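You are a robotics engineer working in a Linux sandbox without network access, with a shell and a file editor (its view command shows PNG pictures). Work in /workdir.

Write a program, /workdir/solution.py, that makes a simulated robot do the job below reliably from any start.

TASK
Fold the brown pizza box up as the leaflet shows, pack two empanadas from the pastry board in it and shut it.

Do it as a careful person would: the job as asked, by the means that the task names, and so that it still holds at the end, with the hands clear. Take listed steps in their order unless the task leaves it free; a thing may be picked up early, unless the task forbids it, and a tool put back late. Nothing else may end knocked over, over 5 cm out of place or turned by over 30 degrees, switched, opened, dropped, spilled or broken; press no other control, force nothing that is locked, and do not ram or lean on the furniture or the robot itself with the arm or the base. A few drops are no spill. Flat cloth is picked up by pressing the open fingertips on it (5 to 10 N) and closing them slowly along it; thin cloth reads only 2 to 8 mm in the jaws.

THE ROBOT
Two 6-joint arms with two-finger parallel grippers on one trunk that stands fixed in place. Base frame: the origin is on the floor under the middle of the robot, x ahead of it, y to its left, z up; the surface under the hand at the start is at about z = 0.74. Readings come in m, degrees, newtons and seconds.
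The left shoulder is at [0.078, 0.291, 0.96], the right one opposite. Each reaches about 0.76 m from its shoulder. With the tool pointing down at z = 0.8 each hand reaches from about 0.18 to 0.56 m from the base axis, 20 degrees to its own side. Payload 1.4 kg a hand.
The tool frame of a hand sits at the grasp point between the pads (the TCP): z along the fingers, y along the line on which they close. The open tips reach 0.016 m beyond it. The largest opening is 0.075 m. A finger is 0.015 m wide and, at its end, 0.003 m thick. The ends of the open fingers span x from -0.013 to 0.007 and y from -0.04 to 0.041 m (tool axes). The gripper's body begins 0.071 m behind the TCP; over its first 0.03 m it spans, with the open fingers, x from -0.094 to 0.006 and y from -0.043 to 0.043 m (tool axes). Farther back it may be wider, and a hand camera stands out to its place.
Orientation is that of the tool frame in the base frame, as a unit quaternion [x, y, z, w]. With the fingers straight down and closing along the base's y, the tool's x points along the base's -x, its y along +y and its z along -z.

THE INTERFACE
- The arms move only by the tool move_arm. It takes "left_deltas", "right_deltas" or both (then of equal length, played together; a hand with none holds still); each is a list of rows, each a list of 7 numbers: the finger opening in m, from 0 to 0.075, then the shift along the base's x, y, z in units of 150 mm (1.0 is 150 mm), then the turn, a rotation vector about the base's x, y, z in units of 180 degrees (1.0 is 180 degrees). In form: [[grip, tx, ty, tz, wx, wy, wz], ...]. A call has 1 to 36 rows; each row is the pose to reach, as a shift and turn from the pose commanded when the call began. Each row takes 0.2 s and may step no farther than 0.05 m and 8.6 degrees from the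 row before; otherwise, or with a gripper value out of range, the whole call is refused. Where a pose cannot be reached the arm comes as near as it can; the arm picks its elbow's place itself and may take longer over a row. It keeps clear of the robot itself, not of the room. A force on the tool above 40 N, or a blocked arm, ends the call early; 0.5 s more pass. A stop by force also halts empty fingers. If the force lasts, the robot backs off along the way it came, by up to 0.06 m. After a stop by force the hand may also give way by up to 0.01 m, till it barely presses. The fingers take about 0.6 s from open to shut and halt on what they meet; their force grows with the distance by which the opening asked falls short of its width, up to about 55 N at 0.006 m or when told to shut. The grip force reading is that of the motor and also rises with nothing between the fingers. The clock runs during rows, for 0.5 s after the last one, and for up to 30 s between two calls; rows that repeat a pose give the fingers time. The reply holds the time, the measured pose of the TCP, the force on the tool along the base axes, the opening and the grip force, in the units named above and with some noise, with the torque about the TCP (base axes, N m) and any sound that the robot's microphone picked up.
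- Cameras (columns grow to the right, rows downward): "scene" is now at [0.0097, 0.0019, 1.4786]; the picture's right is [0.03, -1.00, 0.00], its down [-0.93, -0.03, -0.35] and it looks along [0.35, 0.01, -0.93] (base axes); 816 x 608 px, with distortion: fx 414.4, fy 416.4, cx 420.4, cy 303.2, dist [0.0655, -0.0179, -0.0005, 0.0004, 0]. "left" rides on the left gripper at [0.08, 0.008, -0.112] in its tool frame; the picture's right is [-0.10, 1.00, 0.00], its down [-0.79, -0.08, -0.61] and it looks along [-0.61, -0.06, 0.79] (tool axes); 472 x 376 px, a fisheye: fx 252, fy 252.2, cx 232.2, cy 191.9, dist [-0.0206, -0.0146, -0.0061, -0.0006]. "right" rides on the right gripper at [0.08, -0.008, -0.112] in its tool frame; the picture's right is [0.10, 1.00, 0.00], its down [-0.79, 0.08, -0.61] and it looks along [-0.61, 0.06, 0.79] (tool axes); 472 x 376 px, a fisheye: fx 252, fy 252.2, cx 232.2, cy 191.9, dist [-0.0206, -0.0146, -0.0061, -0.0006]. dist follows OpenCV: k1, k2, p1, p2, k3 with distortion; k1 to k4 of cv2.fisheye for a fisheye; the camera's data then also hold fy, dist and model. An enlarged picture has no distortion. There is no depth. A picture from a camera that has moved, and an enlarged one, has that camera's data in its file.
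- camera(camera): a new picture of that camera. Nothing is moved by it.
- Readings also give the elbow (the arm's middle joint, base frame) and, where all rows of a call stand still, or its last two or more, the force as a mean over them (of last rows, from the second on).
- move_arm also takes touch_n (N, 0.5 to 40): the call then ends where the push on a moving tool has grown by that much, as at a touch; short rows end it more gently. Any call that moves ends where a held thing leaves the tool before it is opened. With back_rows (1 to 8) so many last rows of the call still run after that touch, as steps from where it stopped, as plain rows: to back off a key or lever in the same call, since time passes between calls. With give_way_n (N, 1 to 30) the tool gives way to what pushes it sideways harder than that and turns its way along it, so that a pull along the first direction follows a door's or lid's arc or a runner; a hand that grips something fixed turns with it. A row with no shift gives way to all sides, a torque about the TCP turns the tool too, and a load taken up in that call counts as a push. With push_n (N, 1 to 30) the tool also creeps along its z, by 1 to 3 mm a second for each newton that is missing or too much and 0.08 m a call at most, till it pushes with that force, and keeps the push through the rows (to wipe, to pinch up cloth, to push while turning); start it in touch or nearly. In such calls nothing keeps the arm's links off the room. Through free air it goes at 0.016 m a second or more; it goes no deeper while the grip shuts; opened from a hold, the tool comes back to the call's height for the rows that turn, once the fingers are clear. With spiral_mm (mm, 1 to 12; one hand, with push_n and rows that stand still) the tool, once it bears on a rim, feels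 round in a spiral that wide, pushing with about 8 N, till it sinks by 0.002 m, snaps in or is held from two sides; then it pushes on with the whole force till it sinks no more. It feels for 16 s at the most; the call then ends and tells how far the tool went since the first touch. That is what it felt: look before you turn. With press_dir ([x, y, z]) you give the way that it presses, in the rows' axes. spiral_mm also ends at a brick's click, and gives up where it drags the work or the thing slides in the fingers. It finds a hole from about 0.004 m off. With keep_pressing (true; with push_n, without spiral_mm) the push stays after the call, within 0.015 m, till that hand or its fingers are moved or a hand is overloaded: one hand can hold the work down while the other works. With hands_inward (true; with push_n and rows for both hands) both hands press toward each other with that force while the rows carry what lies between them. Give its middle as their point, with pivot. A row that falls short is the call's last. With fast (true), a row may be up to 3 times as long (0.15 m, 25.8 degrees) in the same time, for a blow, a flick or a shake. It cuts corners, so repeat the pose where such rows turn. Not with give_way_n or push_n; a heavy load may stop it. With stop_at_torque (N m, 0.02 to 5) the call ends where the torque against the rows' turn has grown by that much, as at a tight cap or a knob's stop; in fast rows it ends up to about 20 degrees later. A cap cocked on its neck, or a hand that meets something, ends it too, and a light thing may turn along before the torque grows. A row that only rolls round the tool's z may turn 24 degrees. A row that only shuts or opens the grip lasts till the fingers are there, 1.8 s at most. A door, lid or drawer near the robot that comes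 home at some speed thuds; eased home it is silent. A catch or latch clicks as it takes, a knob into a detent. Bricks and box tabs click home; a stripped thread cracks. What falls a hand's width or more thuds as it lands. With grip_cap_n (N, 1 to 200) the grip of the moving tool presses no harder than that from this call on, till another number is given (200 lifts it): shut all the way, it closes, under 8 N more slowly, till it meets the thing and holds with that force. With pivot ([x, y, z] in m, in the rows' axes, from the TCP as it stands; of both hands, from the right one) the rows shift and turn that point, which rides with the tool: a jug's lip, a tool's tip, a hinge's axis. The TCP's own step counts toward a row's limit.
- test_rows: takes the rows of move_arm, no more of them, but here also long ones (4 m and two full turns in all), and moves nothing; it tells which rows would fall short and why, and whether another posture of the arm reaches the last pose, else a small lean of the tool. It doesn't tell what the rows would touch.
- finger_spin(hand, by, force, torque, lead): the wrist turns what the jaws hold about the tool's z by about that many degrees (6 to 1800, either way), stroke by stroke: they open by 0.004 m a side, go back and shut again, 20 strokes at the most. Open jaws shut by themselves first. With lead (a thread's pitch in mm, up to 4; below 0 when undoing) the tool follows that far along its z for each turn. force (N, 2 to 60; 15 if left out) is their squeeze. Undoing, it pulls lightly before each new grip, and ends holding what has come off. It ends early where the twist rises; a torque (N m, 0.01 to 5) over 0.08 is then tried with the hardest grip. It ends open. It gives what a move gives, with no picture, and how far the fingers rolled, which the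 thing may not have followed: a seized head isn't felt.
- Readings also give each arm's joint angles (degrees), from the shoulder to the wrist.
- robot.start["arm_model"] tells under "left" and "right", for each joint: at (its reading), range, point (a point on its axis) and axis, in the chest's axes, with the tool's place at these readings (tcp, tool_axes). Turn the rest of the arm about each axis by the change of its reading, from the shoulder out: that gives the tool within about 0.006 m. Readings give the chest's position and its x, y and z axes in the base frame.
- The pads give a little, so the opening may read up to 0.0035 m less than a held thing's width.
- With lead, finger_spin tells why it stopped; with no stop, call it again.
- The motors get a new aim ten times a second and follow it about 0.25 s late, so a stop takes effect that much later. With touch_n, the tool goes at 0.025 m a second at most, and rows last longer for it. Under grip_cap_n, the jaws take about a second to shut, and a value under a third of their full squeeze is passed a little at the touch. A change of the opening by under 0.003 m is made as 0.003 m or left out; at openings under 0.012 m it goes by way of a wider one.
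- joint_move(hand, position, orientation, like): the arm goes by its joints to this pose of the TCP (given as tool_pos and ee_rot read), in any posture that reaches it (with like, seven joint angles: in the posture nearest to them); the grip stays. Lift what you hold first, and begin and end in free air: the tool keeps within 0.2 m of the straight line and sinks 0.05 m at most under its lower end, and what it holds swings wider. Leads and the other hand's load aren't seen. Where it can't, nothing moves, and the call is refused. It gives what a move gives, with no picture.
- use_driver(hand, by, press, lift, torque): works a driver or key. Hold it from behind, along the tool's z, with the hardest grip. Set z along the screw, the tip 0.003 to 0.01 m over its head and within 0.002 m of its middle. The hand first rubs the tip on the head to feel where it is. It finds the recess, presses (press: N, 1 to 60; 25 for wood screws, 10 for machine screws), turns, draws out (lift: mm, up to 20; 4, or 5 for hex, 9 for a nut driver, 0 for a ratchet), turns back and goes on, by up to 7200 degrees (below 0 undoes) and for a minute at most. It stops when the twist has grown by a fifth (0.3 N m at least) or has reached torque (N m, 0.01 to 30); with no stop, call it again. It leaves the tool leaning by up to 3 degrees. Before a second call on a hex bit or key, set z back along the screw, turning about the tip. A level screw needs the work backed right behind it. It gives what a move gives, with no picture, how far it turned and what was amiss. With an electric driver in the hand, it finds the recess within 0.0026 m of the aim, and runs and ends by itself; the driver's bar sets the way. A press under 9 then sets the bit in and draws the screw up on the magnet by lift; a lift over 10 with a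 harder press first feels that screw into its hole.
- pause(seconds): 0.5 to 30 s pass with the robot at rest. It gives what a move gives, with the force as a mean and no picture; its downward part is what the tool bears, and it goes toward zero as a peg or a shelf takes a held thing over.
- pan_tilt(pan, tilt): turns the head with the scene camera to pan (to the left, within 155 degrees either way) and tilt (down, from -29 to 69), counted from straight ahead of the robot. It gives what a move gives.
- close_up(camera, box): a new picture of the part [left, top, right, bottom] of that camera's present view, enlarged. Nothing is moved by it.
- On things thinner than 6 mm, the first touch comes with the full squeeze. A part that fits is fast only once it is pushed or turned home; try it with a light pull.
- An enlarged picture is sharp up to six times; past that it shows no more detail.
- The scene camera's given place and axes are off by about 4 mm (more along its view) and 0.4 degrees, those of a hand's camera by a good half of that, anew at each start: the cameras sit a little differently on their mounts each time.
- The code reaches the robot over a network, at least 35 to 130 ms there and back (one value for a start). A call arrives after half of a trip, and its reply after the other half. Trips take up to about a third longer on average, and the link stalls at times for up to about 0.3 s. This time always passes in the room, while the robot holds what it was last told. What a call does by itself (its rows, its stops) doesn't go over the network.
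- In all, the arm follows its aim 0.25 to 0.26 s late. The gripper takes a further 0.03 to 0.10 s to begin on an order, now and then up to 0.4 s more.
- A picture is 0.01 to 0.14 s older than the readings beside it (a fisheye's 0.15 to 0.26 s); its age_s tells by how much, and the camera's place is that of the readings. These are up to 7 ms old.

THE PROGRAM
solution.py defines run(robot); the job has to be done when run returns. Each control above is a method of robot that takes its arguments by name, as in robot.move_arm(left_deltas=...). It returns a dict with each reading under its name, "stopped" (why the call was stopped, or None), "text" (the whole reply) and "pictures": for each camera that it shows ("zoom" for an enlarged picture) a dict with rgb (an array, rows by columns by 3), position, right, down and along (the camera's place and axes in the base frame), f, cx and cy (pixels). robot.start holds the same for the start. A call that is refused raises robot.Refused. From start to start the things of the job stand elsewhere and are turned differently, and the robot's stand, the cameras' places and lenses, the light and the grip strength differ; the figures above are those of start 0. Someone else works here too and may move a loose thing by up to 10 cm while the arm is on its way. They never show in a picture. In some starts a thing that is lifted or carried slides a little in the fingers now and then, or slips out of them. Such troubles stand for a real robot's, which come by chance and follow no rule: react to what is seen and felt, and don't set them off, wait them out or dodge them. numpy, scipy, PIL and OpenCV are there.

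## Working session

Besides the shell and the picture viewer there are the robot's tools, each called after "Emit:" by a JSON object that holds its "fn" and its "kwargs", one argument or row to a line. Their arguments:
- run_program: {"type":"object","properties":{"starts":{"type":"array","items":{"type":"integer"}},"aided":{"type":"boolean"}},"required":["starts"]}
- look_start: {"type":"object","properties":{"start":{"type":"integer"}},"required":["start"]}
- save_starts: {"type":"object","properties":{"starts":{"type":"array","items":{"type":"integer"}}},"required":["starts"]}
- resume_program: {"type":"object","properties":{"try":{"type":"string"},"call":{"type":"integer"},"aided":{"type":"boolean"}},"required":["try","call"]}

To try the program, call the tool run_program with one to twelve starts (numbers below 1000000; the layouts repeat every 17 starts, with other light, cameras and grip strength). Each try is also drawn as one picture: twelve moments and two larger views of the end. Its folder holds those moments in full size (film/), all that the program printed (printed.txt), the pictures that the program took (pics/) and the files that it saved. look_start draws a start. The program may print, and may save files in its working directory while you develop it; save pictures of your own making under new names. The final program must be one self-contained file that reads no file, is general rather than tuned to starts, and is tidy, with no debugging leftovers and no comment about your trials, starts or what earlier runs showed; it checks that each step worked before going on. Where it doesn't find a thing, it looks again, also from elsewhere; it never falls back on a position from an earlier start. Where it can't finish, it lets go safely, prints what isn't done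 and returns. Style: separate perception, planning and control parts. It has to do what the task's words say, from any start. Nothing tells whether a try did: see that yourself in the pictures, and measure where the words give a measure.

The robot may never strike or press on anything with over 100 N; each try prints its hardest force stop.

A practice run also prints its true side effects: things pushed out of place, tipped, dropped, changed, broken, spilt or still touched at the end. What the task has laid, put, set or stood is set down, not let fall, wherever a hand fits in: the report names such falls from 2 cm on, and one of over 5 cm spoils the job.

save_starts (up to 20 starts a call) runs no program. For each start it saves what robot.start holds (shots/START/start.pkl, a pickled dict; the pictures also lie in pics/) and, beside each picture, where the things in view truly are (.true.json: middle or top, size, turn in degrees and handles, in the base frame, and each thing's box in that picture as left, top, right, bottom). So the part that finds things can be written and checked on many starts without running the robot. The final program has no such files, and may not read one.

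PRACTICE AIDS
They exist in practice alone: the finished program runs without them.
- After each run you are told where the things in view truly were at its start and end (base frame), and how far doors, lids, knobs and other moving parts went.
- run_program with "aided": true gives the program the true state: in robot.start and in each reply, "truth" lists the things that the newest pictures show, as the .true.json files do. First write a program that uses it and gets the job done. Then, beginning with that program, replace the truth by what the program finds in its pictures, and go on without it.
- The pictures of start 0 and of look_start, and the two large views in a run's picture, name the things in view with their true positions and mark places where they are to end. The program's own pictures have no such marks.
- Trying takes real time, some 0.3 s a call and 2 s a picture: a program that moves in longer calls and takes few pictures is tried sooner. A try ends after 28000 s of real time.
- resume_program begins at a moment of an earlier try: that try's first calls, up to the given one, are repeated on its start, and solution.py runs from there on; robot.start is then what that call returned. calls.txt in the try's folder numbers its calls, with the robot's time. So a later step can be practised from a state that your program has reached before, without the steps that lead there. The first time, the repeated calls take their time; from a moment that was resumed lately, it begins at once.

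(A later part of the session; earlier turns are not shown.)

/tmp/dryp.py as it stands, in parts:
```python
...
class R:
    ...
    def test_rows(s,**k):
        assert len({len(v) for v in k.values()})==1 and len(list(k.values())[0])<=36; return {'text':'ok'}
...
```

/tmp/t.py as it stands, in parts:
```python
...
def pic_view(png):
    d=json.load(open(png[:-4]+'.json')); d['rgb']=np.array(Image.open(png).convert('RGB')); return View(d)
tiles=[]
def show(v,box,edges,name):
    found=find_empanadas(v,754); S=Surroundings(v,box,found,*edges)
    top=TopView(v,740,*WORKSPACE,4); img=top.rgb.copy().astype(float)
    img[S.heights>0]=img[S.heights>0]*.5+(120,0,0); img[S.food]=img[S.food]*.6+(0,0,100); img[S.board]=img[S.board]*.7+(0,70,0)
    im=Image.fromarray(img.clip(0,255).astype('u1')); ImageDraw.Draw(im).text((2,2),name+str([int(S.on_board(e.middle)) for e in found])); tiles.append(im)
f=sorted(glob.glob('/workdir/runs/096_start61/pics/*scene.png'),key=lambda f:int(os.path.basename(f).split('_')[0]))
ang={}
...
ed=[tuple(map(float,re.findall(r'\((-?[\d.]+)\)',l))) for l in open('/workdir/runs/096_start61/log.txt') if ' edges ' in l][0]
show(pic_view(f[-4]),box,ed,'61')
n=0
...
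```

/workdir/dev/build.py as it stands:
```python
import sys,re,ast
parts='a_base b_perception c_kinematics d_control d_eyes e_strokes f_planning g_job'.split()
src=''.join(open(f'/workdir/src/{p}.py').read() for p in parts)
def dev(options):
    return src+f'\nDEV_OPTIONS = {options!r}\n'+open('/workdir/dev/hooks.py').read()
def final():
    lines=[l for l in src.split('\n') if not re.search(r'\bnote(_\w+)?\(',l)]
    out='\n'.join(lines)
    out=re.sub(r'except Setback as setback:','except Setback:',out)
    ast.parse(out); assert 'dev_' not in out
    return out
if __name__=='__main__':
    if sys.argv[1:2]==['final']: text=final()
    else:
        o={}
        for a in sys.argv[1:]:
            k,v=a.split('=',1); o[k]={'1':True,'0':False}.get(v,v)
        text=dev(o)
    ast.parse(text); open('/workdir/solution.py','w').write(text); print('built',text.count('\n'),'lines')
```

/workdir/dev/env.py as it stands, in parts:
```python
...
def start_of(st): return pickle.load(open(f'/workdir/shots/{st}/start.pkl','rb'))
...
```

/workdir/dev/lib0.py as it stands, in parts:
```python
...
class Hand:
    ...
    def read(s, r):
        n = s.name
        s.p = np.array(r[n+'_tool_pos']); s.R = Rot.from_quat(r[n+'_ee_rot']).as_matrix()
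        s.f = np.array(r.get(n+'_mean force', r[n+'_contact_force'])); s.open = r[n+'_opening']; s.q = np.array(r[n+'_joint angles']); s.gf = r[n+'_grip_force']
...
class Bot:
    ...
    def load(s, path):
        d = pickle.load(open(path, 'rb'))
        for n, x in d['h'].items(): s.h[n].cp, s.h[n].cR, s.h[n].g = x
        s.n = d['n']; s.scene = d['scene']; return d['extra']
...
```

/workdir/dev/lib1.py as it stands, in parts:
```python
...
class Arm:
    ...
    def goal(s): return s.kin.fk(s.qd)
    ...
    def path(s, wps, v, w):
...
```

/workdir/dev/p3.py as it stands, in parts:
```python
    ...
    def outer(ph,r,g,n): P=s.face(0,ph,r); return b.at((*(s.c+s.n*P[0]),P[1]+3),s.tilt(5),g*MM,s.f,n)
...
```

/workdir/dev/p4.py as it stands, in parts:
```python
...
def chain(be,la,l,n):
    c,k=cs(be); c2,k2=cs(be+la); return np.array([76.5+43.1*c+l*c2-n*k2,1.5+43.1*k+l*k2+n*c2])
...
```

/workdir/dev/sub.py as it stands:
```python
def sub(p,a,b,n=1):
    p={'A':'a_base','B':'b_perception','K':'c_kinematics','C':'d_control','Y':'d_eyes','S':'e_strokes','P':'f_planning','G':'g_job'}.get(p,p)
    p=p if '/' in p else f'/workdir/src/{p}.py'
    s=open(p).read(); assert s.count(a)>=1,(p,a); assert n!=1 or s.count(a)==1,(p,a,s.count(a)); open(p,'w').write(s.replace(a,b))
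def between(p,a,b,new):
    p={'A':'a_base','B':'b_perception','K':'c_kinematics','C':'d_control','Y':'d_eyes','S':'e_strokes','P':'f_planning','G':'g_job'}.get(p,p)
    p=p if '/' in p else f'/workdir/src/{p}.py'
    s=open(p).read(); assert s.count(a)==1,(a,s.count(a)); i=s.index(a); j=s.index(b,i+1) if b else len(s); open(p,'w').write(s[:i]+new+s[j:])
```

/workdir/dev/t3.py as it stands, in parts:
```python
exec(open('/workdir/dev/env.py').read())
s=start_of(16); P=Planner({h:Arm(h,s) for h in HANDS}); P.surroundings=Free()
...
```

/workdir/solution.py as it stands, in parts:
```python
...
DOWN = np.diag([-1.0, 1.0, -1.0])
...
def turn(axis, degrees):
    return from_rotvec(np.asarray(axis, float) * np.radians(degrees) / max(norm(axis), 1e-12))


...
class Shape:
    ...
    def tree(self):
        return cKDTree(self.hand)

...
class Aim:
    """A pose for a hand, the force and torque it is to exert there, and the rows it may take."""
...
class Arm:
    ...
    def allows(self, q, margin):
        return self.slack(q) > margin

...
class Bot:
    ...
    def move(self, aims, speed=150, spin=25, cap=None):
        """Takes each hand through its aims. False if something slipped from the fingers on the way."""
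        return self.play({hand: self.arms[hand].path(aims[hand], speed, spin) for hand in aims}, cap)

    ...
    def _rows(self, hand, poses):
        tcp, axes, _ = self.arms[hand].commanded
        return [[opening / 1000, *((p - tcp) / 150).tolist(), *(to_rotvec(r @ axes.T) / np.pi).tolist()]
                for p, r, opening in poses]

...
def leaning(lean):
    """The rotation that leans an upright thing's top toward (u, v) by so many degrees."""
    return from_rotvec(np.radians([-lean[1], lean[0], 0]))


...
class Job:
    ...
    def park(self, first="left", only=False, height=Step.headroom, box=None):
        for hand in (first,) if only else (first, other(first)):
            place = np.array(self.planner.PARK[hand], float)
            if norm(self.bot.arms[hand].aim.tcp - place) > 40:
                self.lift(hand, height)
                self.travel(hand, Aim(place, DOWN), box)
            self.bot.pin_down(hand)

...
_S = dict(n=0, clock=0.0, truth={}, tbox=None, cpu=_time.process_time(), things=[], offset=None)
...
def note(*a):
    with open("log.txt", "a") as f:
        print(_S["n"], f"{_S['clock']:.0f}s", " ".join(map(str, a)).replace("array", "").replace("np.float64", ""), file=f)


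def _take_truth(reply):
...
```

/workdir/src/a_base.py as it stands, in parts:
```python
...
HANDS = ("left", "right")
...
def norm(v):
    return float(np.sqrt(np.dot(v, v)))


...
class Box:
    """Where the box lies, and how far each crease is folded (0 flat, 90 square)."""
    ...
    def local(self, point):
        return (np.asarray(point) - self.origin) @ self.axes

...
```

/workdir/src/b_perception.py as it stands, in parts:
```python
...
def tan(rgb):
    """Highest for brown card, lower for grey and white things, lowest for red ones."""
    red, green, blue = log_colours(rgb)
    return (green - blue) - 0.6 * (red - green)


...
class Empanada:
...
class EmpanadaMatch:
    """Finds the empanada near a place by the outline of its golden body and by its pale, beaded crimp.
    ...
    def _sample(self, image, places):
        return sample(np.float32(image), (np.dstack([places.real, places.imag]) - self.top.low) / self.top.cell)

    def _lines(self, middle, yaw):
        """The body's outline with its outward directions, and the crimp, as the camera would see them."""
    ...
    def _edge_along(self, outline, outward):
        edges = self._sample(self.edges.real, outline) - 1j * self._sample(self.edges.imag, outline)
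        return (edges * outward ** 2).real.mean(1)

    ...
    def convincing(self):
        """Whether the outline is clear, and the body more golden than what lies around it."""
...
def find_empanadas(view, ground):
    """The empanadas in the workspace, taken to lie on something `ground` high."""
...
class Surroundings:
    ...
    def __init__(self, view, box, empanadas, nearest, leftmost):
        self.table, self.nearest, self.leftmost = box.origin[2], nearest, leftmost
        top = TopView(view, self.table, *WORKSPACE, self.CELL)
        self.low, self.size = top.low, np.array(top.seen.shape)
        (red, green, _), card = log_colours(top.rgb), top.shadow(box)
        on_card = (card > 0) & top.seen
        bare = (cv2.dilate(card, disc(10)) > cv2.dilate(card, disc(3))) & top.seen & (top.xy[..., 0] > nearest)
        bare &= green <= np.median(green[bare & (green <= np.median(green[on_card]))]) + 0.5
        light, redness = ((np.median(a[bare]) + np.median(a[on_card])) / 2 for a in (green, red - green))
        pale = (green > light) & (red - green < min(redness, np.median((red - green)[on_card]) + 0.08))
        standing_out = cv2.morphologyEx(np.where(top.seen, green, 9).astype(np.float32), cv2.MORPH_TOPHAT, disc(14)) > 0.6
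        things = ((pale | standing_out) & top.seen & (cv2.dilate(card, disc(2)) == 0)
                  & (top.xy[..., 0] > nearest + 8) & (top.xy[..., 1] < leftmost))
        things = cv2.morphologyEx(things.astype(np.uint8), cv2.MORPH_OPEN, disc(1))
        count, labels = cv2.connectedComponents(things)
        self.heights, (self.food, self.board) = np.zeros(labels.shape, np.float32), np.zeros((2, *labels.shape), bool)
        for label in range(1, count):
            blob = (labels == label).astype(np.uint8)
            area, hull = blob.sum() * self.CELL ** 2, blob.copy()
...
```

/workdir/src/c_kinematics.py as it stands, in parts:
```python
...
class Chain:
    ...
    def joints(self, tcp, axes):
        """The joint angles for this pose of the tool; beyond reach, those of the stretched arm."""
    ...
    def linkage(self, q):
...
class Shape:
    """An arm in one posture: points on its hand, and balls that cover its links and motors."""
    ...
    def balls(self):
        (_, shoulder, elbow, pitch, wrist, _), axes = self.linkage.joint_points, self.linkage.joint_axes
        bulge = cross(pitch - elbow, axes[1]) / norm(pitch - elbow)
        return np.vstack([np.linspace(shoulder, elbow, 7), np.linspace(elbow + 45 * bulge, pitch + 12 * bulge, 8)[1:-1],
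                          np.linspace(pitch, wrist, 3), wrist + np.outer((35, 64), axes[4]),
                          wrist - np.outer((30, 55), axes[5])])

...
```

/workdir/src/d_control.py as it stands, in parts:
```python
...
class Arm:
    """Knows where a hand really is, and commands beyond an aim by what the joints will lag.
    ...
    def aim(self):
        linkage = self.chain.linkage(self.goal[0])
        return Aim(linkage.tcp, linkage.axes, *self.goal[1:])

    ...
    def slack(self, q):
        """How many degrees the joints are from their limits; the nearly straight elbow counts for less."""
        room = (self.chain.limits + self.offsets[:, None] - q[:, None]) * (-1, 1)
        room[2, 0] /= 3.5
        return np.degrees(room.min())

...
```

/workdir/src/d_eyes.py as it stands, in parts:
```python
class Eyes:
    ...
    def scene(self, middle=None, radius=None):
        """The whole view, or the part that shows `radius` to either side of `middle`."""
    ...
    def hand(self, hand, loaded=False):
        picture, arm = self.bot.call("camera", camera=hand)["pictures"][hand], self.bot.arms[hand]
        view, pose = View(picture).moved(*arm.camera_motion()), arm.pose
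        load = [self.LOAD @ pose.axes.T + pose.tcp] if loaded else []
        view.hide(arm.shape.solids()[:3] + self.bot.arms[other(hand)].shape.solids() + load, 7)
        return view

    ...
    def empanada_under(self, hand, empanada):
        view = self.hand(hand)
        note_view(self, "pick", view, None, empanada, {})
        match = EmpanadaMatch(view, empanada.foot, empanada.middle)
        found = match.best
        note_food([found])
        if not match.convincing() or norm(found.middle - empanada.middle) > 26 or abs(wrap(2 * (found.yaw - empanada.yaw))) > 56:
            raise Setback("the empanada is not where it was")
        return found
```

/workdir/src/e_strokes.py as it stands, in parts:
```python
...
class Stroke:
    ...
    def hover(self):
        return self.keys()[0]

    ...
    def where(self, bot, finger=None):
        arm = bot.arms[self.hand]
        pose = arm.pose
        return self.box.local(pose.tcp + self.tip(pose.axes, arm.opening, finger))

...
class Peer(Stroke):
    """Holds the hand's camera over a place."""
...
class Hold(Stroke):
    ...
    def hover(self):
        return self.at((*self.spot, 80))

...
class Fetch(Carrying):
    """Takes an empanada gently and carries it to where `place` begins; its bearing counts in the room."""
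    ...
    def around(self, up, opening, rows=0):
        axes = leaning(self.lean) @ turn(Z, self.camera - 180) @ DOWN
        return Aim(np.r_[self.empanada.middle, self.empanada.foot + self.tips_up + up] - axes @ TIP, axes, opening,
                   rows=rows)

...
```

```bash
cd /workdir; sed -n '/^class Empanada/,/^class Surroundings/p' src/b_perception.py | head -80
```

```text
class Empanada:
    middle: np.ndarray      # x, y
    yaw: float              # of its long axis, with the crimp to the left
    foot: float             # the height of what it lies on


EMPANADA_HEIGHT, BOARD_HEIGHT = 30, 14


def _empanada_shape():
    """Points on an empanada's body and along its crimp; x runs along it, y toward the crimp."""
    along, around = np.meshgrid(np.radians(np.linspace(-88, 88, 17)), np.radians(np.arange(0, 360, 20)))
    girth, arc = np.cos(along) ** 0.8, np.linspace(0, np.pi, 24)
    body = np.dstack([46 * np.sin(along), 20.5 * girth * (1 + np.cos(around)) - 23,
                      10 + girth * np.sin(around) * np.where(around < np.pi, 20, 10)])
    return body.reshape(-1, 3), np.c_[49.5 * np.cos(arc), 42.5 * np.sin(arc) - 21, np.full(len(arc), 12)]


class EmpanadaMatch:
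    """Finds the empanada near a place by the outline of its golden body and by its pale, beaded crimp.

    Places and directions on the table are complex numbers here.
    """

    BODY, CRIMP = _empanada_shape()

    def __init__(self, view, ground, near):
        self.ground, self.top = ground, TopView(view, ground + EMPANADA_HEIGHT / 2, near - 110, near + 110, cell=1.5)
        _, green, blue = log_colours(self.top.rgb, 0.7)
        light, colour = ((cv2.Sobel(a, -1, 1, 0) + 1j * cv2.Sobel(a, -1, 0, 1)) / 8 * self.top.seen
                         for a in (green, cv2.GaussianBlur(green - blue, (0, 0), 0.7)))
        self.edges = 3 * colour ** 2 / (abs(colour) ** 2 + 0.015 ** 2) + 1.2 * light ** 2 / (abs(light) ** 2 + 0.03 ** 2)
        squares = light ** 2 + colour ** 2
        total, *one_way = (cv2.GaussianBlur(a, (0, 0), 2)
                           for a in (abs(light) ** 2 + abs(colour) ** 2, squares.real, squares.imag))
        self.beads = (np.log(np.sqrt(np.maximum(total - np.hypot(*one_way), 0)) + 0.01)
                      + 2.2 * np.maximum(green, np.percentile(green, 75) - 0.5))
        _, yaw, *middle = max(self._best_near(near, yaw, 28, 3.5) for yaw in range(0, 360, 8))
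        _, yaw, *middle = max(self._best_near(middle, yaw + more, 4, 1) for more in range(-6, 7, 2))
        self.best = Empanada(np.array(middle), yaw, ground)

    def _sample(self, image, places):
        return sample(np.float32(image), (np.dstack([places.real, places.imag]) - self.top.low) / self.top.cell)

    def _lines(self, middle, yaw):
        """The body's outline with its outward directions, and the crimp, as the camera would see them."""
        body, crimp = (self.top.cast(points @ turn(Z, yaw).T + (*middle, self.ground)) for points in (self.BODY, self.CRIMP))
        hull = cv2.convexHull(np.float32(body))[:, 0] @ (1, 1j)
        way = np.r_[0, np.cumsum(abs(np.roll(hull, -1) - hull))]
        outline = np.interp(np.arange(48) * way[-1] / 48, way, np.r_[hull, hull[0]])
        along = np.roll(outline, -1) - np.roll(outline, 1)
        return outline, -1j * along / abs(along), crimp @ (1, 1j)

    def _edge_along(self, outline, outward):
        edges = self._sample(self.edges.real, outline) - 1j * self._sample(self.edges.imag, outline)
        return (edges * outward ** 2).real.mean(1)

    def _best_near(self, middle, yaw, reach, step):
        outline, outward, crimp = self._lines(middle, yaw)
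        shifts = np.array(list(itertools.product(np.arange(-reach, reach + 1, step), repeat=2)))
        moves = shifts @ [[1], [1j]]
        scores = self._edge_along(outline + moves, outward) + self._sample(self.beads, crimp + moves).mean(1)
        return scores.max(), yaw, *(middle + shifts[scores.argmax()])

    def convincing(self):
        """Whether the outline is clear, and the body more golden than what lies around it."""
        outline, outward, _ = self._lines(self.best.middle, self.best.yaw)
        inside, outside = (self._sample(tan(self.top.rgb), outline + np.outer(ways, outward))
                           for ways in ((-4, -9, -14), (13,)))
        return (self._edge_along(outline, outward)[0] > 1.2
                and np.percentile(inside, 75) > max(0.28, np.median(outside) + 0.19))


def find_empanadas(view, ground):
    """The empanadas in the workspace, taken to lie on something `ground` high."""
    top = TopView(view, ground + EMPANADA_HEIGHT / 2, *WORKSPACE, cell=3)
    golden = np.float32(np.maximum(tan(top.rgb), 0) * top.seen)
    spots, found = cv2.GaussianBlur(golden, (0, 0), 3) - 0.5 * cv2.blur(golden, (35, 35)), []
    for _ in range(6):
        spot = top.xy[np.unravel_index(spots.argmax(), spots.shape)]
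```

```bash
cd /workdir; sed -n '/^def find_empanadas/,/^class Surroundings/p' src/b_perception.py | sed -n '6,18p'; cat > /tmp/t2.py <<'E'
src=open('/tmp/t.py').read()
exec(src[:src.index('show(pic_view(f[-4])')])
old=EmpanadaMatch.convincing
def conv(self):
    outline, outward, _ = self._lines(self.best.middle, self.best.yaw)
    inside, outside = (self._sample(tan(self.top.rgb), outline + np.outer(ways, outward)) for ways in ((-4, -9, -14), (13,)))
    r=old(self)
    if r: print('   ',self.best.middle.round(),'e%.2f in75 %.2f in50 %.2f in25 %.2f out %.2f'%(self._edge_along(outline, outward)[0],*np.percentile(inside,[75,50,25]),np.median(outside)),end=';')
    return r
EmpanadaMatch.convincing=conv
for p in f[:2]+f[-6:]:
    print(os.path.basename(p),end=''); find_empanadas(pic_view(p),754); print()
E
python3 /tmp/t2.py
```

```text
    for _ in range(6):
        spot = top.xy[np.unravel_index(spots.argmax(), spots.shape)]
        match = EmpanadaMatch(view, ground, spot)
        if match.convincing() and all(norm(match.best.middle - e.middle) > 40 for e in found):
            found.append(match.best)
        along, across, _ = np.moveaxis((top.xy - match.best.middle) @ turn(Z, match.best.yaw)[:2], -1, 0)
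        spots[(np.hypot(along / 65, across / 35) < 1) | (np.linalg.norm(top.xy - spot, axis=2) < 25)] = -1
    return found


def find_table_edges(view, box):
    """The least x and the greatest y at which the table is known to be there."""
    def lines(axis, low, high):
000_scene.png    [ 344. -190.] e3.01 in75 0.67 in50 0.59 in25 0.48 out 0.25;    [ 252. -206.] e3.12 in75 0.66 in50 0.58 in25 0.49 out 0.29;    [ 342. -169.] e1.59 in75 0.66 in50 0.52 in25 0.29 out 0.25;    [ 256. -190.] e1.61 in75 0.63 in50 0.49 in25 0.30 out 0.29;    [ 256. -219.] e1.47 in75 0.61 in50 0.47 in25 0.27 out 0.29;    [ 235. -161.] e1.48 in75 0.30 in50 0.28 in25 0.26 out 0.02;
007_scene.png    [ 343. -190.] e3.12 in75 0.70 in50 0.61 in25 0.50 out 0.24;    [ 252. -206.] e3.15 in75 0.67 in50 0.59 in25 0.49 out 0.27;    [ 344. -169.] e1.41 in75 0.66 in50 0.49 in25 0.26 out 0.24;    [ 253. -210.] e2.80 in75 0.66 in50 0.58 in25 0.47 out 0.27;    [ 232. -160.] e1.62 in75 0.29 in50 0.26 in25 0.25 out -0.02;
986_scene.png    [ 343. -190.] e3.20 in75 0.69 in50 0.60 in25 0.51 out 0.25;    [ 252. -206.] e3.07 in75 0.66 in50 0.58 in25 0.49 out 0.27;    [ 344. -171.] e1.62 in75 0.66 in50 0.50 in25 0.26 out 0.25;    [ 232. -160.] e1.65 in75 0.29 in50 0.27 in25 0.25 out -0.02;
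995_scene.png    [ 343. -190.] e3.20 in75 0.68 in50 0.61 in25 0.50 out 0.25;    [ 252. -206.] e3.05 in75 0.66 in50 0.58 in25 0.49 out 0.26;    [ 344. -171.] e1.63 in75 0.66 in50 0.50 in25 0.27 out 0.25;    [ 232. -160.] e1.68 in75 0.29 in50 0.27 in25 0.25 out -0.01;
1007_scene.png    [ 343. -190.] e3.20 in75 0.68 in50 0.61 in25 0.50 out 0.25;    [ 252. -206.] e3.06 in75 0.65 in50 0.58 in25 0.49 out 0.27;    [ 344. -171.] e1.65 in75 0.66 in50 0.50 in25 0.27 out 0.25;    [ 232. -160.] e1.65 in75 0.29 in50 0.27 in25 0.25 out -0.01;
1019_scene.png    [ 343. -190.] e3.20 in75 0.69 in50 0.61 in25 0.51 out 0.25;    [ 252. -206.] e3.07 in75 0.66 in50 0.58 in25 0.49 out 0.27;    [ 344. -171.] e1.64 in75 0.66 in50 0.50 in25 0.26 out 0.25;
1031_scene.png    [ 343. -190.] e3.21 in75 0.69 in50 0.61 in25 0.50 out 0.25;    [ 252. -206.] e3.04 in75 0.65 in50 0.58 in25 0.49 out 0.26;    [ 344. -171.] e1.61 in75 0.67 in50 0.50 in25 0.26 out 0.25;    [ 232. -160.] e1.65 in75 0.29 in50 0.27 in25 0.25 out -0.01;
1049_scene.png    [ 343. -190.] e3.21 in75 0.69 in50 0.60 in25 0.50 out 0.25;    [ 252. -206.] e3.05 in75 0.65 in50 0.58 in25 0.49 out 0.27;    [ 344. -171.] e1.64 in75 0.66 in50 0.50 in25 0.27 out 0.25;
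```

```bash
cd /workdir; python3 - <<'E'
exec(open('/workdir/dev/sub.py').read())
sub('B','''        self.best = Empanada(np.array(middle), yaw, ground)
''','''        self.best = Empanada(np.array(middle), yaw, ground)
        self.gold = self._gold()
''')
between('B','''    def convincing(self):
        """Whether the outline is clear, and the body''','def find_empanadas','''    def _gold(self):
        """How golden the body is; 0 unless its outline is clear and it stands out from what lies around it."""
        outline, outward, _ = self._lines(self.best.middle, self.best.yaw)
        inside, outside = (self._sample(tan(self.top.rgb), outline + np.outer(ways, outward))
                           for ways in ((-4, -9, -14), (13,)))
        gold = np.percentile(inside, 75)
        return gold * (self._edge_along(outline, outward)[0] > 1.2 and gold > max(0.28, np.median(outside) + 0.19))


''')
sub('B','''        if match.convincing() and all(norm(match.best.middle - e.middle) > 40 for e in found):
            found.append(match.best)
''','''        if match.gold and all(norm(match.best.middle - known.best.middle) > 40 for known in found):
            found.append(match)
''')
sub('B','''< 25)] = -1
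    return found
''','''< 25)] = -1
    return [match.best for match in found if match.gold > max(known.gold for known in found) - 0.25]
''')
sub('Y','not match.convincing() or norm(found.middle - empanada.middle)','not match.gold or norm(found.middle - empanada.middle)')
sub('B','''        pale = (green > light) & (red - green < min(redness, np.median((red - green)[on_card]) + 0.08))
''','''        by_food = np.any([np.linalg.norm(top.xy - e.middle, axis=2) < 95 for e in empanadas], axis=0)
        pale = (green > light - 0.2 * by_food) & (red - green < np.minimum(
            redness, np.median((red - green)[on_card]) + 0.08) + 0.1 * by_food)
''')
E
grep -n "convincing" src/*.py dev/*.py | cut -c1-120; python3 /tmp/t.py; cat > /tmp/t2.py <<'E'
src=open('/tmp/t.py').read()
exec(src[:src.index('tiles=[]')])
old=EmpanadaMatch._gold; G=[]
def g(self):
    r=old(self)
    if r and all(norm(self.best.middle-m)>40 for m,_ in G): G.append((self.best.middle,r))
    return r
EmpanadaMatch._gold=g
for r in sorted(glob.glob('/workdir/runs/096*')+glob.glob('/workdir/runs/084*')):
    f=sorted(glob.glob(r+'/pics/*scene.png'),key=lambda f:int(os.path.basename(f).split('_')[0])); out=[]
    for p in f[1:2]+f[-3:]:
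        G.clear(); find_empanadas(pic_view(p),754); out.append(' '.join('%.2f'%x for _,x in G))
    print(r[-2:],' | '.join(out))
E
python3 /tmp/t2.py
```

```text
(1000, 1014)
51 
52 
53 
54 
55 
56 
57 
58 
59 
60 
61 0.70 0.67 0.29 | 0.69 0.66 | 0.69 0.65 0.29 | 0.69 0.65
62 0.63 0.62 | 0.58 0.55 | 0.60 0.58 | 0.59 0.56
63 0.66 0.65 | 0.68 0.66 | 0.67 0.65 | 0.67 0.66
64 0.68 0.61 | 0.68 0.60 | 0.61 0.59 | 0.58 0.55
65 0.65 0.65 | 0.65 0.65 | 0.65 0.65 | 0.66 0.65
66 0.74 0.73 | 0.71 0.67 | 0.71 0.66 | 0.68 0.67
67 0.64 0.66 | 0.64 0.65 | 0.64 0.62 | 0.62 0.61
68 0.57 0.57 | 0.57 0.58 | 0.57 0.54 | 0.55 0.54
```

View /tmp/a.png

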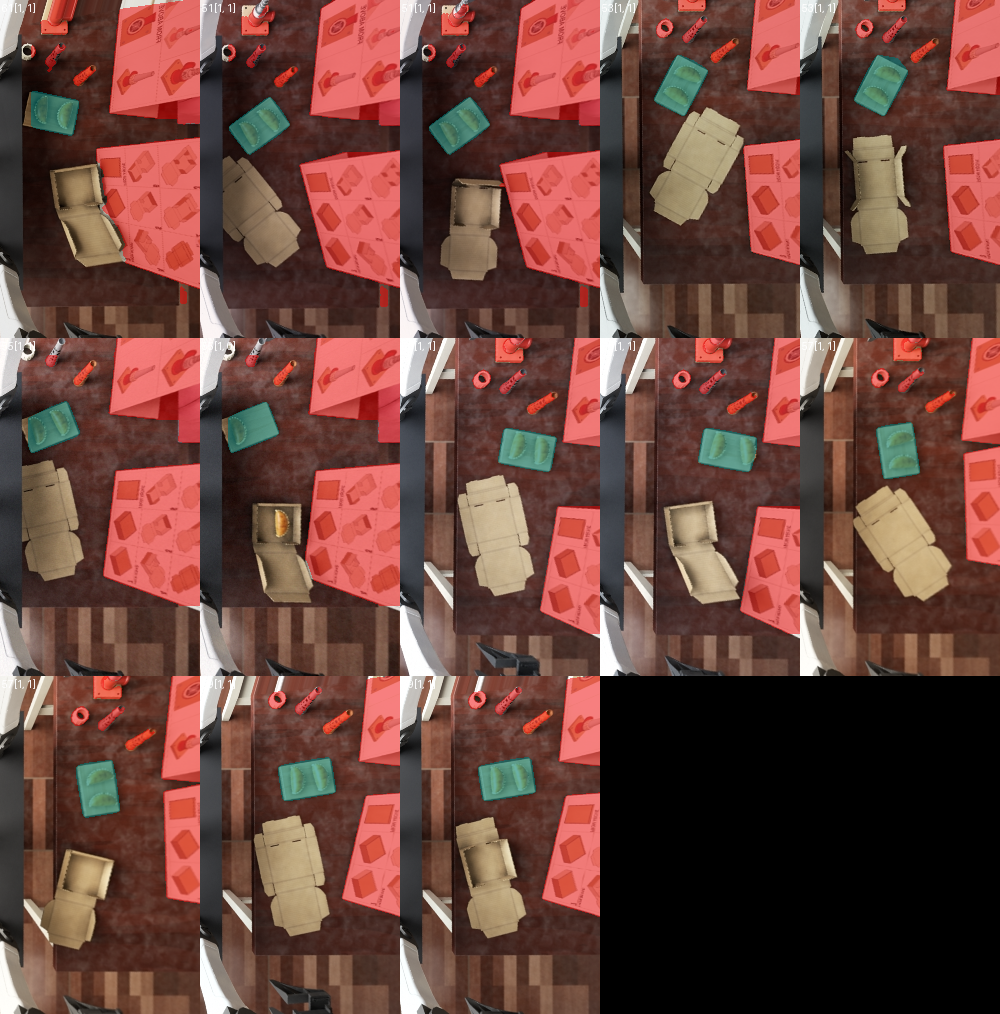

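```bash
cd /workdir; sed -i 's/for known in found) - 0.25\]/for known in found) - 0.2]/' src/b_perception.py; grep -h offsets runs/096_start61/log.txt | tail -1 | cut -c1-150; cat > /tmp/t2.py <<'E'
exec(open('/workdir/dev/env.py').read())
st=start_of(10)
arms={h:Arm(h,st) for h in HANDS}
def rep(arm,aim):
    q=arm.chain.joints(aim.tcp,aim.axes); s=Shape(arm.chain.linkage(q),aim.opening)
    print('q',np.degrees(q),'gap %.0f'%s.shelf_gap,'slack %.0f'%arm.slack(q))
    print('   balls',[(tuple(b.round().astype(int).tolist()),int(r)) for b,r in zip(s.balls[[0,6,9,12,13,14,15,16,17,18,19]],s.RADII[[0,6,9,12,13,14,15,16,17,18,19]])])
    print('   hand min x',s.hand[s.hand[:,0].argmin()])
box=Box((388.5,94.1,740),-8.6)
for lean,up in ((14,36),(14,25),(24,30),(24,15),(24,10)):
    f=Fetch('right',box,284,(lean,0),0,empanada=Empanada(np.array([249,-203.]),104,740)); rep(arms['right'],f.around(up,75))
box=Box((308.9,147.6,740),29.2)
rep(arms['left'],Peer('left',box,180,(5,20),0,place=(-20,150,120)).hover())
rep(arms['left'],Peer('left',box,180,(5,20),0,place=(30,150,120)).hover())
print(np.degrees(arms['left'].chain.limits))
E
python3 /tmp/t2.py; ls dev | tr '\n' ' '; ls runs/075*/
```

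```text
127 139s right offsets [-0.3 -0.4  0.4 -0.3 -1.  -0.6] mount [-3.   0.6 -0.8] foot [-2.2  0.7  1.6] misfits [2.7 2.1 1.1 1.4 0.7 3.6] [0.2 0.1]
q [ 27.7   3.1 133.2  40.3  13.6  75.9] gap 30 slack 28
   balls [((78, -291, 960), 38), ((90, -284, 1224), 60), ((176, -239, 1167), 36), ((233, -209, 1079), 36), ((245, -203, 1041), 48), ((247, -202, 1004), 41), ((249, -201, 967), 36), ((279, -185, 969), 36), ((305, -171, 971), 41), ((247, -194, 938), 31), ((245, -188, 914), 31)]
   hand min x [ 189.7 -142.7  881.7]
q [ 27.7   5.6 134.2  36.9  13.6  75.9] gap 30 slack 27
   balls [((78, -291, 960), 38), ((100, -279, 1223), 60), ((183, -235, 1160), 36), ((235, -208, 1069), 36), ((245, -203, 1030), 48), ((247, -202, 993), 41), ((249, -201, 956), 36), ((279, -185, 958), 36), ((305, -171, 960), 41), ((247, -194, 927), 31), ((245, -188, 903), 31)]
   hand min x [ 189.7 -142.7  870.7]
q [ 18.9   4.2 134.8  38.8  23.9  84.6] gap 33 slack 26
   balls [((79, -294, 960), 38), ((97, -287, 1223), 60), ((186, -257, 1162), 36), ((243, -237, 1071), 36), ((254, -234, 1033), 48), ((255, -233, 996), 41), ((256, -233, 959), 36), ((290, -221, 960), 36), ((317, -212, 961), 41), ((254, -221, 931), 31), ((251, -211, 909), 31)]
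   hand min x [ 193.3 -184.7  839.4]
q [ 18.9   7.9 136.   33.9  23.9  84.6] gap 33 slack 25
   balls [((79, -294, 960), 38), ((113, -282, 1222), 60), ((197, -253, 1152), 36), ((246, -236, 1057), 36), ((254, -234, 1018), 48), ((255, -233, 981), 41), ((256, -233, 944), 36), ((290, -221, 945), 36), ((317, -212, 946), 41), ((254, -221, 916), 31), ((251, -211, 894), 31)]
   hand min x [ 193.3 -184.7  824.4]
q [ 18.9   9.2 136.3  32.3  23.9  84.6] gap 33 slack 25
   balls [((79, -294, 960), 38), ((119, -280, 1221), 60), ((201, -252, 1149), 36), ((248, -236, 1052), 36), ((254, -234, 1013), 48), ((255, -233, 976), 41), ((256, -233, 939), 36), ((290, -221, 940), 36), ((317, -212, 941), 41), ((254, -221, 911), 31), ((251, -211, 889), 31)]
   hand min x [ 193.3 -184.7  819.4]
q [ 16.2 -11.2 129.2  62.4 -20.6  12.9] gap 18 slack 32
   balls [((79, 305, 960), 38), ((30, 291, 1219), 60), ((135, 322, 1196), 36), ((221, 347, 1132), 36), ((244, 353, 1101), 48), ((243, 353, 1064), 41), ((243, 353, 1027), 36), ((277, 363, 1026), 36), ((305, 371, 1026), 41), ((246, 343, 999), 31), ((248, 334, 975), 31)]
   hand min x [ 107.9  292.2 1009.5]
q [ 18.9   0.4 118.9  62.1 -20.6  10. ] gap 20 slack 32
   balls [((79, 306, 960), 38), ((80, 307, 1224), 60), ((184, 342, 1198), 36), ((267, 371, 1133), 36), ((289, 378, 1101), 48), ((288, 378, 1064), 41), ((287, 378, 1027), 36), ((320, 389, 1026), 36), ((347, 398, 1025), 41), ((290, 367, 999), 31), ((292, 359, 975), 31)]
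   hand min x [ 151.5  316.5 1009.5]
[[-173.   148. ]
 [ -88.   118. ]
 [   8.   161.2]
 [ -74.2  101.8]
 [ -88.    88. ]
 [-118.   118. ]]
an1.py an2.py an3.py an4.py an5.py an6.py an7.py bounds.pkl build.py cal1.py calib.pkl clear.py crop.py dry.py dry2.py e1.py e10.py e11.py e12.py e13.py e14.py e15.py e16.py e17.py e18.py e19.py e2.py e20.py e21.py e22.py e23.py e24.py e25.py e26.py e27.py e28.py e29.py e3.py e30.py e31.py e32.py e33.py e34.py e35.py e36.py e37.py e38.py e39.py e4.py e40.py e41.py e42.py e43.py e44.py e45.py e46.py e47.py e48.py e49.py e5.py e50.py e6.py e7.py e8.py e9.py env.py fe.py fit1.py fit10.py fit11.py fit12.py fit13.py fit2.py fit3.py fit4.py fit5.py fit6.py fit7.py fit8.py fit9.py fl.py flat.py fw.py geom.py hooks.py kin.py lg.py lib0.py lib1.py lt.py map.py mk.sh newfood.py newvis.py p2.py p3.py p4.py p5.py plan.py prim.py prim_pinch.py prim_two.py probe1.py probe2.py probe3.py reach1.py rect.py sb.py seq.py sheet.py st.py sub.py sw.py t1.py t10.py t11.py t2.py t3.py t4.py t5.py t6.py t7.py t8.py t9.py tk.py top.py v1.py v2.py v3.py v4.py vcache.py vindex.pkl w1.py w2.py w3.py w4.py w5.py w6.py w7.py w8.py w9.py calls.txt
film.png
log.txt
printed.txt
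probe.pkl
solution.py
```

```bash
cd /workdir; cat dev/probe2.py | head -60; sed -n '/^def _finger/,/^FINGER/p' src/c_kinematics.py; grep -m3 "TEXT right" runs/096_start61/log.txt | cut -c1-200 >/dev/null
```

```text
class _Free:
    def clear_of(s,*a): return True
    def on_table(s,*a): return True
def run(robot):
    _S["robot"]=robot; _take_truth(robot.start)
    rng=np.random.default_rng(5); job=Job(robot); job.park(); bot=job.bot; P=job.planner; P.surroundings=_Free()
    needs,angles=[],{}
    for step in make_steps():
        needs+=[(step.teams,{**angles,**stage}) for stage in step.stages]; angles={**angles,**step.result}
    def asked(hand,aim,shift=np.zeros(3)):
        arm=bot.arms[hand]; q=arm.chain.joints(aim.tcp+shift,aim.axes)
        return arm.pushing(q,aim.wrench) if arm.allows(q,2) and arm.allows(arm.pushing(q,aim.wrench),2) else None
    def rows(hand,qs,opening):
        L=[bot.arms[hand].chain.linkage(q) for q in qs]
        return bot._rows(hand,[(l.tcp,l.axes,float(np.clip(opening,0,75))) for l in L])
    def shape(hand,q,opening): return Shape(bot.arms[hand].chain.linkage(q),opening)
    def lead(hand,q,n): a=bot.arms[hand].goal[0]; return [a+t*(q-a) for t in np.arange(1,n+1)/n]
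    out=[]
    def sample(pair):
        while True:
            teams,ang=needs[rng.integers(len(needs))]; box=Box((rng.uniform(300,470),rng.uniform(0,240),740),rng.uniform(-25,35),ang)
            T=teams(box); team=T[rng.integers(len(T))]
            if len(team)==2 or not pair: break
        strokes=[role[rng.integers(len(role))] for role in team]; keys=[s.keys() for s in strokes]; k=rng.integers(len(keys[0]))
        return {s.hand:K[min(k,len(K)-1)] for s,K in zip(strokes,keys)},[type(s).__name__ for s in strokes]
    def approach(h,aim,way,gap,far,near):
        d=200
        while d>-200:
            q=asked(h,aim,d*way)
            if q is not None and gap(shape(h,q,aim.opening))<near: break
            d-=10
        if d in(200,-200): return None
        qs=[asked(h,aim,x*way) for x in d+far-7*np.arange(24)]
        while qs and qs[0] is None: qs.pop(0)
        qs=list(itertools.takewhile(lambda q:q is not None,qs))
        return qs if len(qs)>=14 else None
    def ask(R,**info):
        try: text=robot.test_rows(**{h+'_deltas':rows(h,*r) for h,r in R.items()})['text']
        except robot.Refused as e: note('refused',e); return
        out.append(dict(q={h:r[0] for h,r in R.items()},opening={h:r[1] for h,r in R.items()},text=text,**info))
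    def way_from(h,a,b):
        w=a-b; w[2]=0; w=w/norm(w)+(0.7 if h=='left' else -0.7)*Y+rng.normal(0,0.35,3); return w/norm(w)
    while len(out)<900:
        aims,kinds=sample(True); h=HANDS[rng.integers(2)]; g=other(h); qg=asked(g,aims[g])
        if qg is None: continue
        still=shape(g,qg,aims[g].opening)
        if still.shelf_gap<20: continue
        qs=approach(h,aims[h],way_from(h,aims[h].tcp,aims[g].tcp),still.gap,130,10)
        if not qs: continue
        ask({g:(lead(g,qg,5)+[qg]*(6+len(qs)),aims[g].opening),h:([bot.arms[h].goal[0]]*4+lead(h,qs[0],7)+qs,aims[h].opening)},kinds=kinds,mover=h,part='A')
    while len(out)<1200:
        aims,kinds=sample(False); h=list(aims)[rng.integers(len(aims))]; w=X+rng.normal(0,0.4,3); w/=norm(w)
        qs=approach(h,aims[h],w,lambda s:min(s.shelf_gap,s.hand[:,0].min()-110),110,0)
        if qs: ask({h:(lead(h,qs[0],11)+qs,aims[h].opening)},kinds=kinds,mover=h,part='C')
    save=lambda:_pickle.dump((out,{k:v for k,v in robot.start.items() if k!='pictures'}),open('probe.pkl','wb')); save()
    box=Box((*_S['tbox'][:2],740),_S['tbox'][2]); job.box=box
    hold=P.choose([(holders('right',box,[(0,-60)],24),)])[0]; job.travel('right',hold.hover()); hold.run(bot); arm=bot.arms['right']
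    qc=arm.chain.joints(*arm.commanded[:2]); qm=arm.read_joints; still=shape('right',qm,0)
    while len(out)<1400:
        aims,kinds=sample(True); h='left'
def _finger():
    depths, backs, thicknesses = np.array([(0, 1, 2), (12, -7, 3.5), (24, -18, 5), (36, -33, 8),
                                           (48, -52, 13), (60, -74, 18), (72, -94, 22), (84, -94, 22)]).T
    points = []
    for depth in (*range(0, 44, 4), *range(44, 73, 2), 84):
        back, thickness = np.interp(depth, depths, backs), np.interp(depth, depths, thicknesses)
        across = 2 + int((6 - back) / (5 if depth < 44 else 12))
        for x in np.linspace(back, 6, 1 if depth >= 44 and depth % 12 else across):
            points += [(x, 0, TIP[2] - depth), (x, thickness, TIP[2] - depth)]
    return np.array(points)


# In the tool's axes: the end of the shut fingers, one finger, and the rest of the hand.
TIP = np.array([3.5, 0, 16.0])
FINGER = _finger()
```

```bash
cd /workdir; cat > dev/probe4.py <<'E'
def run(robot):
    _S["robot"]=robot; _take_truth(robot.start)
    rng=np.random.default_rng(7); job=Job(robot); job.park(); bot=job.bot
    out=[]
    def rows(hand,qs,opening):
        L=[bot.arms[hand].chain.linkage(q) for q in qs]
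        return bot._rows(hand,[(l.tcp,l.axes,float(opening)) for l in L])
    for actual in (0,75):
        for h in HANDS:
            a=bot.arms[h].aim; bot.move({h:[Aim(a.tcp,a.axes,actual,rows=5)]})
        n=len(out)+450
        while len(out)<n:
            h=HANDS[rng.integers(2)]; arm=bot.arms[h]; s=1 if h=='left' else -1
            opening=actual if rng.random()<0.8 else 75-actual
            axes=leaning(rng.uniform(-30,30,2))@turn(Z,rng.uniform(30,330)-180)@DOWN
            end=np.array([150,s*rng.uniform(-50,380),rng.uniform(745,800) if rng.random()<0.6 else rng.uniform(800,1000)])
            w=X+rng.normal(0,0.15,3); w/=norm(w)
            Q=lambda d:arm.chain.joints(end+d*w,axes)
            d=300
            while d>-60:
                sh=Shape(arm.chain.linkage(Q(d)),opening)
                if min(sh.shelf_gap,(sh.tree.query(sh.balls[:7])[0]-sh.RADII[:7]).min())<0: break
                d-=10
            qs=list(itertools.takewhile(lambda q:arm.allows(q,2),[Q(x) for x in d+100-6*np.arange(25)]))
            if len(qs)<19: continue
            a=arm.goal[0]; qs=[a+t*(qs[0]-a) for t in np.arange(1,12)/11]+qs
            try: text=robot.test_rows(**{h+'_deltas':rows(h,qs,opening)})['text']
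            except robot.Refused as e: note('refused',e); continue
            out.append(dict(q=qs,hand=h,opening=opening,actual=actual,text=text))
    _pickle.dump((out,{k:v for k,v in robot.start.items() if k!='pictures'}),open('probe.pkl','wb'))
E
python3 dev/build.py views=0 >/dev/null; cat dev/probe4.py >> solution.py; python3 -c "import ast;ast.parse(open('/workdir/solution.py').read())"
```

```text
(no output)
```

Emit:
{"fn": "run_program", "kwargs": {
  "starts": [61],
  "aided": true
}}

```text
start 61: the program ran to its end; ended at 82 s after 912 calls; force stops 0; side effects: none; picture: runs/097_start61/film.png
truly, at the start (base frame, m): brown pizza box middle [0.322, 0.086, 0.741], turned 1.0 degrees; empanada middle [0.257, -0.207, 0.769], turned 95.0 degrees; brown pizza box inside top [0.322, 0.087, 0.743], turned 1.0 degrees; empanada middle [0.348, -0.188, 0.769], turned 107.0 degrees; pastry board middle [0.302, -0.197, 0.747], turned 102.0 degrees; rusty sieve middle [0.42, -0.33, 0.786], turned -90.0 degrees; new sieve middle [0.31, -0.41, 0.786], turned -90.0 degrees; brown pizza box inner wall middle [0.326, -0.062, 0.741], turned to 0.0 degrees (shut 90.0, open 0.0); brown pizza box left side middle [0.219, 0.083, 0.741], turned to 0.0 degrees (shut 90.0, open 0.0); brown pizza box wall top middle [0.325, -0.037, 0.741], turned to -0.0 degrees (shut 90.0, open 0.0); brown pizza box left back ear middle [0.217, 0.181, 0.741], turned to 0.0 degrees (shut 90.0, open 0.0); brown pizza box back wall middle [0.32, 0.184, 0.741], turned to -0.0 degrees (shut 90.0, open 0.0); brown pizza box front wall middle [0.325, -0.013, 0.741], turned to -0.0 degrees (shut 90.0, open 0.0); brown pizza box left front ear middle [0.222,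 -0.017, 0.741], turned to -0.0 degrees (shut 90.0, open 0.0); brown pizza box right front ear middle [0.428, -0.012, 0.741], turned to -0.0 degrees (shut 90.0, open 0.0); brown pizza box right side middle [0.425, 0.088, 0.741], turned to 0.0 degrees (shut 90.0, open 0.0)
truly, at the end (base frame, m): brown pizza box middle [0.322, 0.086, 0.741], turned 1.0 degrees; empanada middle [0.257, -0.207, 0.769], turned 95.0 degrees; brown pizza box inside top [0.322, 0.087, 0.743], turned 1.0 degrees; empanada middle [0.348, -0.188, 0.769], turned 107.0 degrees; new sieve middle [0.31, -0.41, 0.786], turned -90.0 degrees; ring nut middle [0.21, -0.44, 0.75], turned 180.0 degrees; brown pizza box lid flap middle [0.315, 0.365, 0.741], turned to 0.0 degrees (shut 90.0, open 0.0); rusty sieve middle [0.42, -0.33, 0.786], turned -90.0 degrees; brown pizza box left lid wing middle [0.224, 0.277, 0.741], turned to 0.0 degrees (shut 90.0, open 0.0); brown pizza box lid middle [0.317, 0.277, 0.741], turned to 0.0 degrees (shut 90.0, open 0.0); brown pizza box right lid wing middle [0.411, 0.282, 0.741], turned to 0.0 degrees (shut 90.0, open 0.0); pastry board middle [0.302, -0.197, 0.747], turned 102.0 degrees; brown pizza box back wall middle [0.32, 0.184, 0.741], turned to -0.0 degrees (shut 90.0, open 0.0); brown pizza box left back ear middle [0.217, 0.181, 0.741], turned to 0.0 degrees (shut 90.0, open 0.0); scrap tray middle [0.31, -0.75, 0.755], turned -90.0 degrees; brown pizza box right back ear middle [0.423, 0.186, 0.741], turned to 0.0 degrees (shut 90.0, open 0.0)
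truly, parts that move: brown pizza box inner wall turns from 90 (shut) to 0 (open) degrees: 0 at the start, 0 to 0 on the way, 0 at the end; brown pizza box left side turns from 90 (shut) to 0 (open) degrees: 0 at the start, 0 to 0 on the way, 0 at the end; brown pizza box wall top turns from 90 (shut) to 0 (open) degrees: -0 at the start, -0 to -0 on the way, -0 at the end; brown pizza box left back ear turns from 90 (shut) to 0 (open) degrees: 0 at the start, 0 to 0 on the way, 0 at the end; brown pizza box back wall turns from 90 (shut) to 0 (open) degrees: -0 at the start, -0 to -0 on the way, -0 at the end; brown pizza box front wall turns from 90 (shut) to 0 (open) degrees: -0 at the start, -0 to -0 on the way, -0 at the end; brown pizza box left front ear turns from 90 (shut) to 0 (open) degrees: -0 at the start, -0 to -0 on the way, -0 at the end; brown pizza box right front ear turns from 90 (shut) to 0 (open) degrees: -0 at the start, -0 to -0 on the way, -0 at the end
```

```bash
cd /workdir; cat > dev/fit14.py <<'E'
exec(open('/workdir/dev/env.py').read())
import re,collections
out,start=pickle.load(open(glob.glob('/workdir/runs/097*/probe.pkl')[0],'rb'))
arms={h:Arm(h,start) for h in HANDS}
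D=[]; kinds=collections.Counter()
for o in out:
    m=re.search(r'\(row (\d+): ([^;]*);',o['text'])
    kinds[m.group(2) if m else 'free']+=1
    k=int(m.group(1))-1 if m else None
    if m and k<12: kinds['early']+=1; continue
    sh=lambda i:Shape(arms[o['hand']].chain.linkage(o['q'][i]),o['opening'])
    D.append(dict(o,kind=m.group(2) if m else 'free',hit=sh(k) if m else None,free=sh(k-1 if m else -1)))
if __name__=='__main__':
    print(kinds)
    own=lambda s:(s.tree.query(s.balls[:7])[0]-s.RADII[:7]).min()
    for act in (0,75):
      for op in (0,75):
        E=[d for d in D if d['hit'] and d['opening']==op and d['actual']==act]
        print(act,op,len(E),'shelf',np.percentile([d['hit'].shelf_gap for d in E],[0,5,25,50,75,90,97,100]),'both',np.percentile([min(d['hit'].shelf_gap,own(d['hit'])) for d in E],[0,5,25,50,75,90,97,100]))
E
python3 dev/fit14.py
```

```text
Counter({"the arm would meet the robot's body": 572, 'free': 328})
0 0 209 shelf [-52.4 -47.9 -27.6 -15.2  -7.8  -3.3  -0.3  31.3] both [-52.4 -47.9 -27.6 -15.2  -8.   -3.6  -1.7  31.3]
0 75 54 shelf [-52.5 -47.5 -35.2 -26.  -18.1  -8.3  -5.5  -4.4] both [-52.5 -47.5 -35.2 -26.  -18.1  -8.3  -5.5  -4.4]
75 0 61 shelf [-99.2 -47.2 -20.5  -3.   15.2  20.2  21.5  22.6] both [-99.2 -47.2 -20.5  -3.   15.2  20.2  21.5  22.6]
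75 75 248 shelf [-87.8 -41.  -25.3  -9.9   1.3   9.3  14.7  19.5] both [-87.8 -41.  -25.3  -9.9   1.2   9.3  14.7  19.5]
```

```bash
cd /workdir; cat > /tmp/t2.py <<'E'
__name__='x'
exec(open('/workdir/dev/fit14.py').read())
def pts(d,key):
    s=d[key]; return Shape(s.linkage,d['actual'])
H=[(pts(d,'hit'),pts(d,'free'),d) for d in D if d['hit']]; F=[(pts(d,'free'),d) for d in D if not d['hit']]
def gap(s,op,p):
    front,lo,hi,x0,x1,w,z0,z1=p[:8]
    extra=np.array([(x,sg*(op/2+w),z) for x in (x0,x1) for sg in(-1,1) for z in np.linspace(z0,z1,3)])@s.linkage.axes.T+s.linkage.tcp
    x,_,z=np.vstack([s.hand,extra,s.balls[-7:]]).T
    b=np.maximum(lo-z,z-hi); dx=x-front
    g=np.where((b>0)&(dx>0),np.hypot(dx,b),np.maximum(dx,b)); g[-7:]-=s.RADII[-7:]
    return g.min()
own=lambda s:(s.tree.query(s.balls[:7])[0]).min()
O=[(own(a)+own(b))/2 for a,b,d in H]; OF=[own(a) for a,d in F]
def res(p):
    return np.r_[[min((gap(a,d['actual'],p)+gap(b,d['actual'],p))/2,o-p[8]) for (a,b,d),o in zip(H,O)],[min(0,gap(a,d['actual'],p),o-p[8]) for (a,d),o in zip(F,OF)]]
r=least_squares(res,[155,800,920,-40,5,42,-97,-66,45],loss='soft_l1',f_scale=3,diff_step=0.01,max_nfev=25); print(r.x)
e=res(r.x); print(np.percentile(e[:len(H)],[0,2,10,25,50,75,90,98,100]),np.percentile(e[len(H):],[0,2,10,25]))
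for i in np.argsort(-e)[:12]:
    a,b,d=H[i]; j=a.hand[:,0].argmin(); print(round(e[i]),d['hand'],d['actual'],'tcp',a.linkage.tcp,'minx',a.hand[j],a.local[j],'own',round(O[i]))
E
python3 /tmp/t2.py
```

```text
[ 181.2  854.9  856.9 -112.4   35.9   30.5 -115.5  -41.4   40.9]
[-28.9 -15.   -1.   -0.8  -0.4   0.9   5.1  15.5 129.3] [-20.   -6.9  -0.6   0. ]
129 left 0 tcp [  58.2    7.5 1002.5] minx [ -98.8   60.7 1061.5] [ 102.  -20. -142.] own 214
96 right 75 tcp [ 93.4   9.2 973.1] minx [ -21.7   36.8 1048.6] [-92.  43. -97.] own 176
38 right 0 tcp [286.6 -91.7 702. ] minx [130.8 -58.5 776.6] [ 102.   20. -142.] own 262
29 right 75 tcp [291.   11.4 711.4] minx [135.2 -17.3 787.9] [ 102.   20. -142.] own 286
21 right 75 tcp [253.2 -68.3 716.1] minx [153.9  38.1 815.1] [ 102.  -20. -142.] own 255
19 left 75 tcp [195.9 286.1 896.4] minx [123.  223.1 969.8] [-92. -43. -66.] own 60
18 left 75 tcp [287.2 -35.6 746.1] minx [ 147.  -127.6  799.4] [ 102.   20. -142.] own 285
18 right 0 tcp [ 304.  -113.1  732.5] minx [ 148.1 -116.4  813.9] [ 102.  -20. -142.] own 233
18 right 0 tcp [235.6 -34.8 746. ] minx [156.7  45.4 790.8] [-92.  43. -66.] own 229
17 right 75 tcp [ 194.2 -255.6  953. ] minx [ 117.8 -266.  1000.4] [  6.  -59.5 -68. ] own 58
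16 right 75 tcp [272.8 -76.1 735.3] minx [ 139.6 -163.6  810. ] [ 102.   20. -142.] own 202
15 left 0 tcp [285.7 -41.5 744.5] minx [134.7  28.4 801.7] [ 102.  -20. -142.] own 288
```

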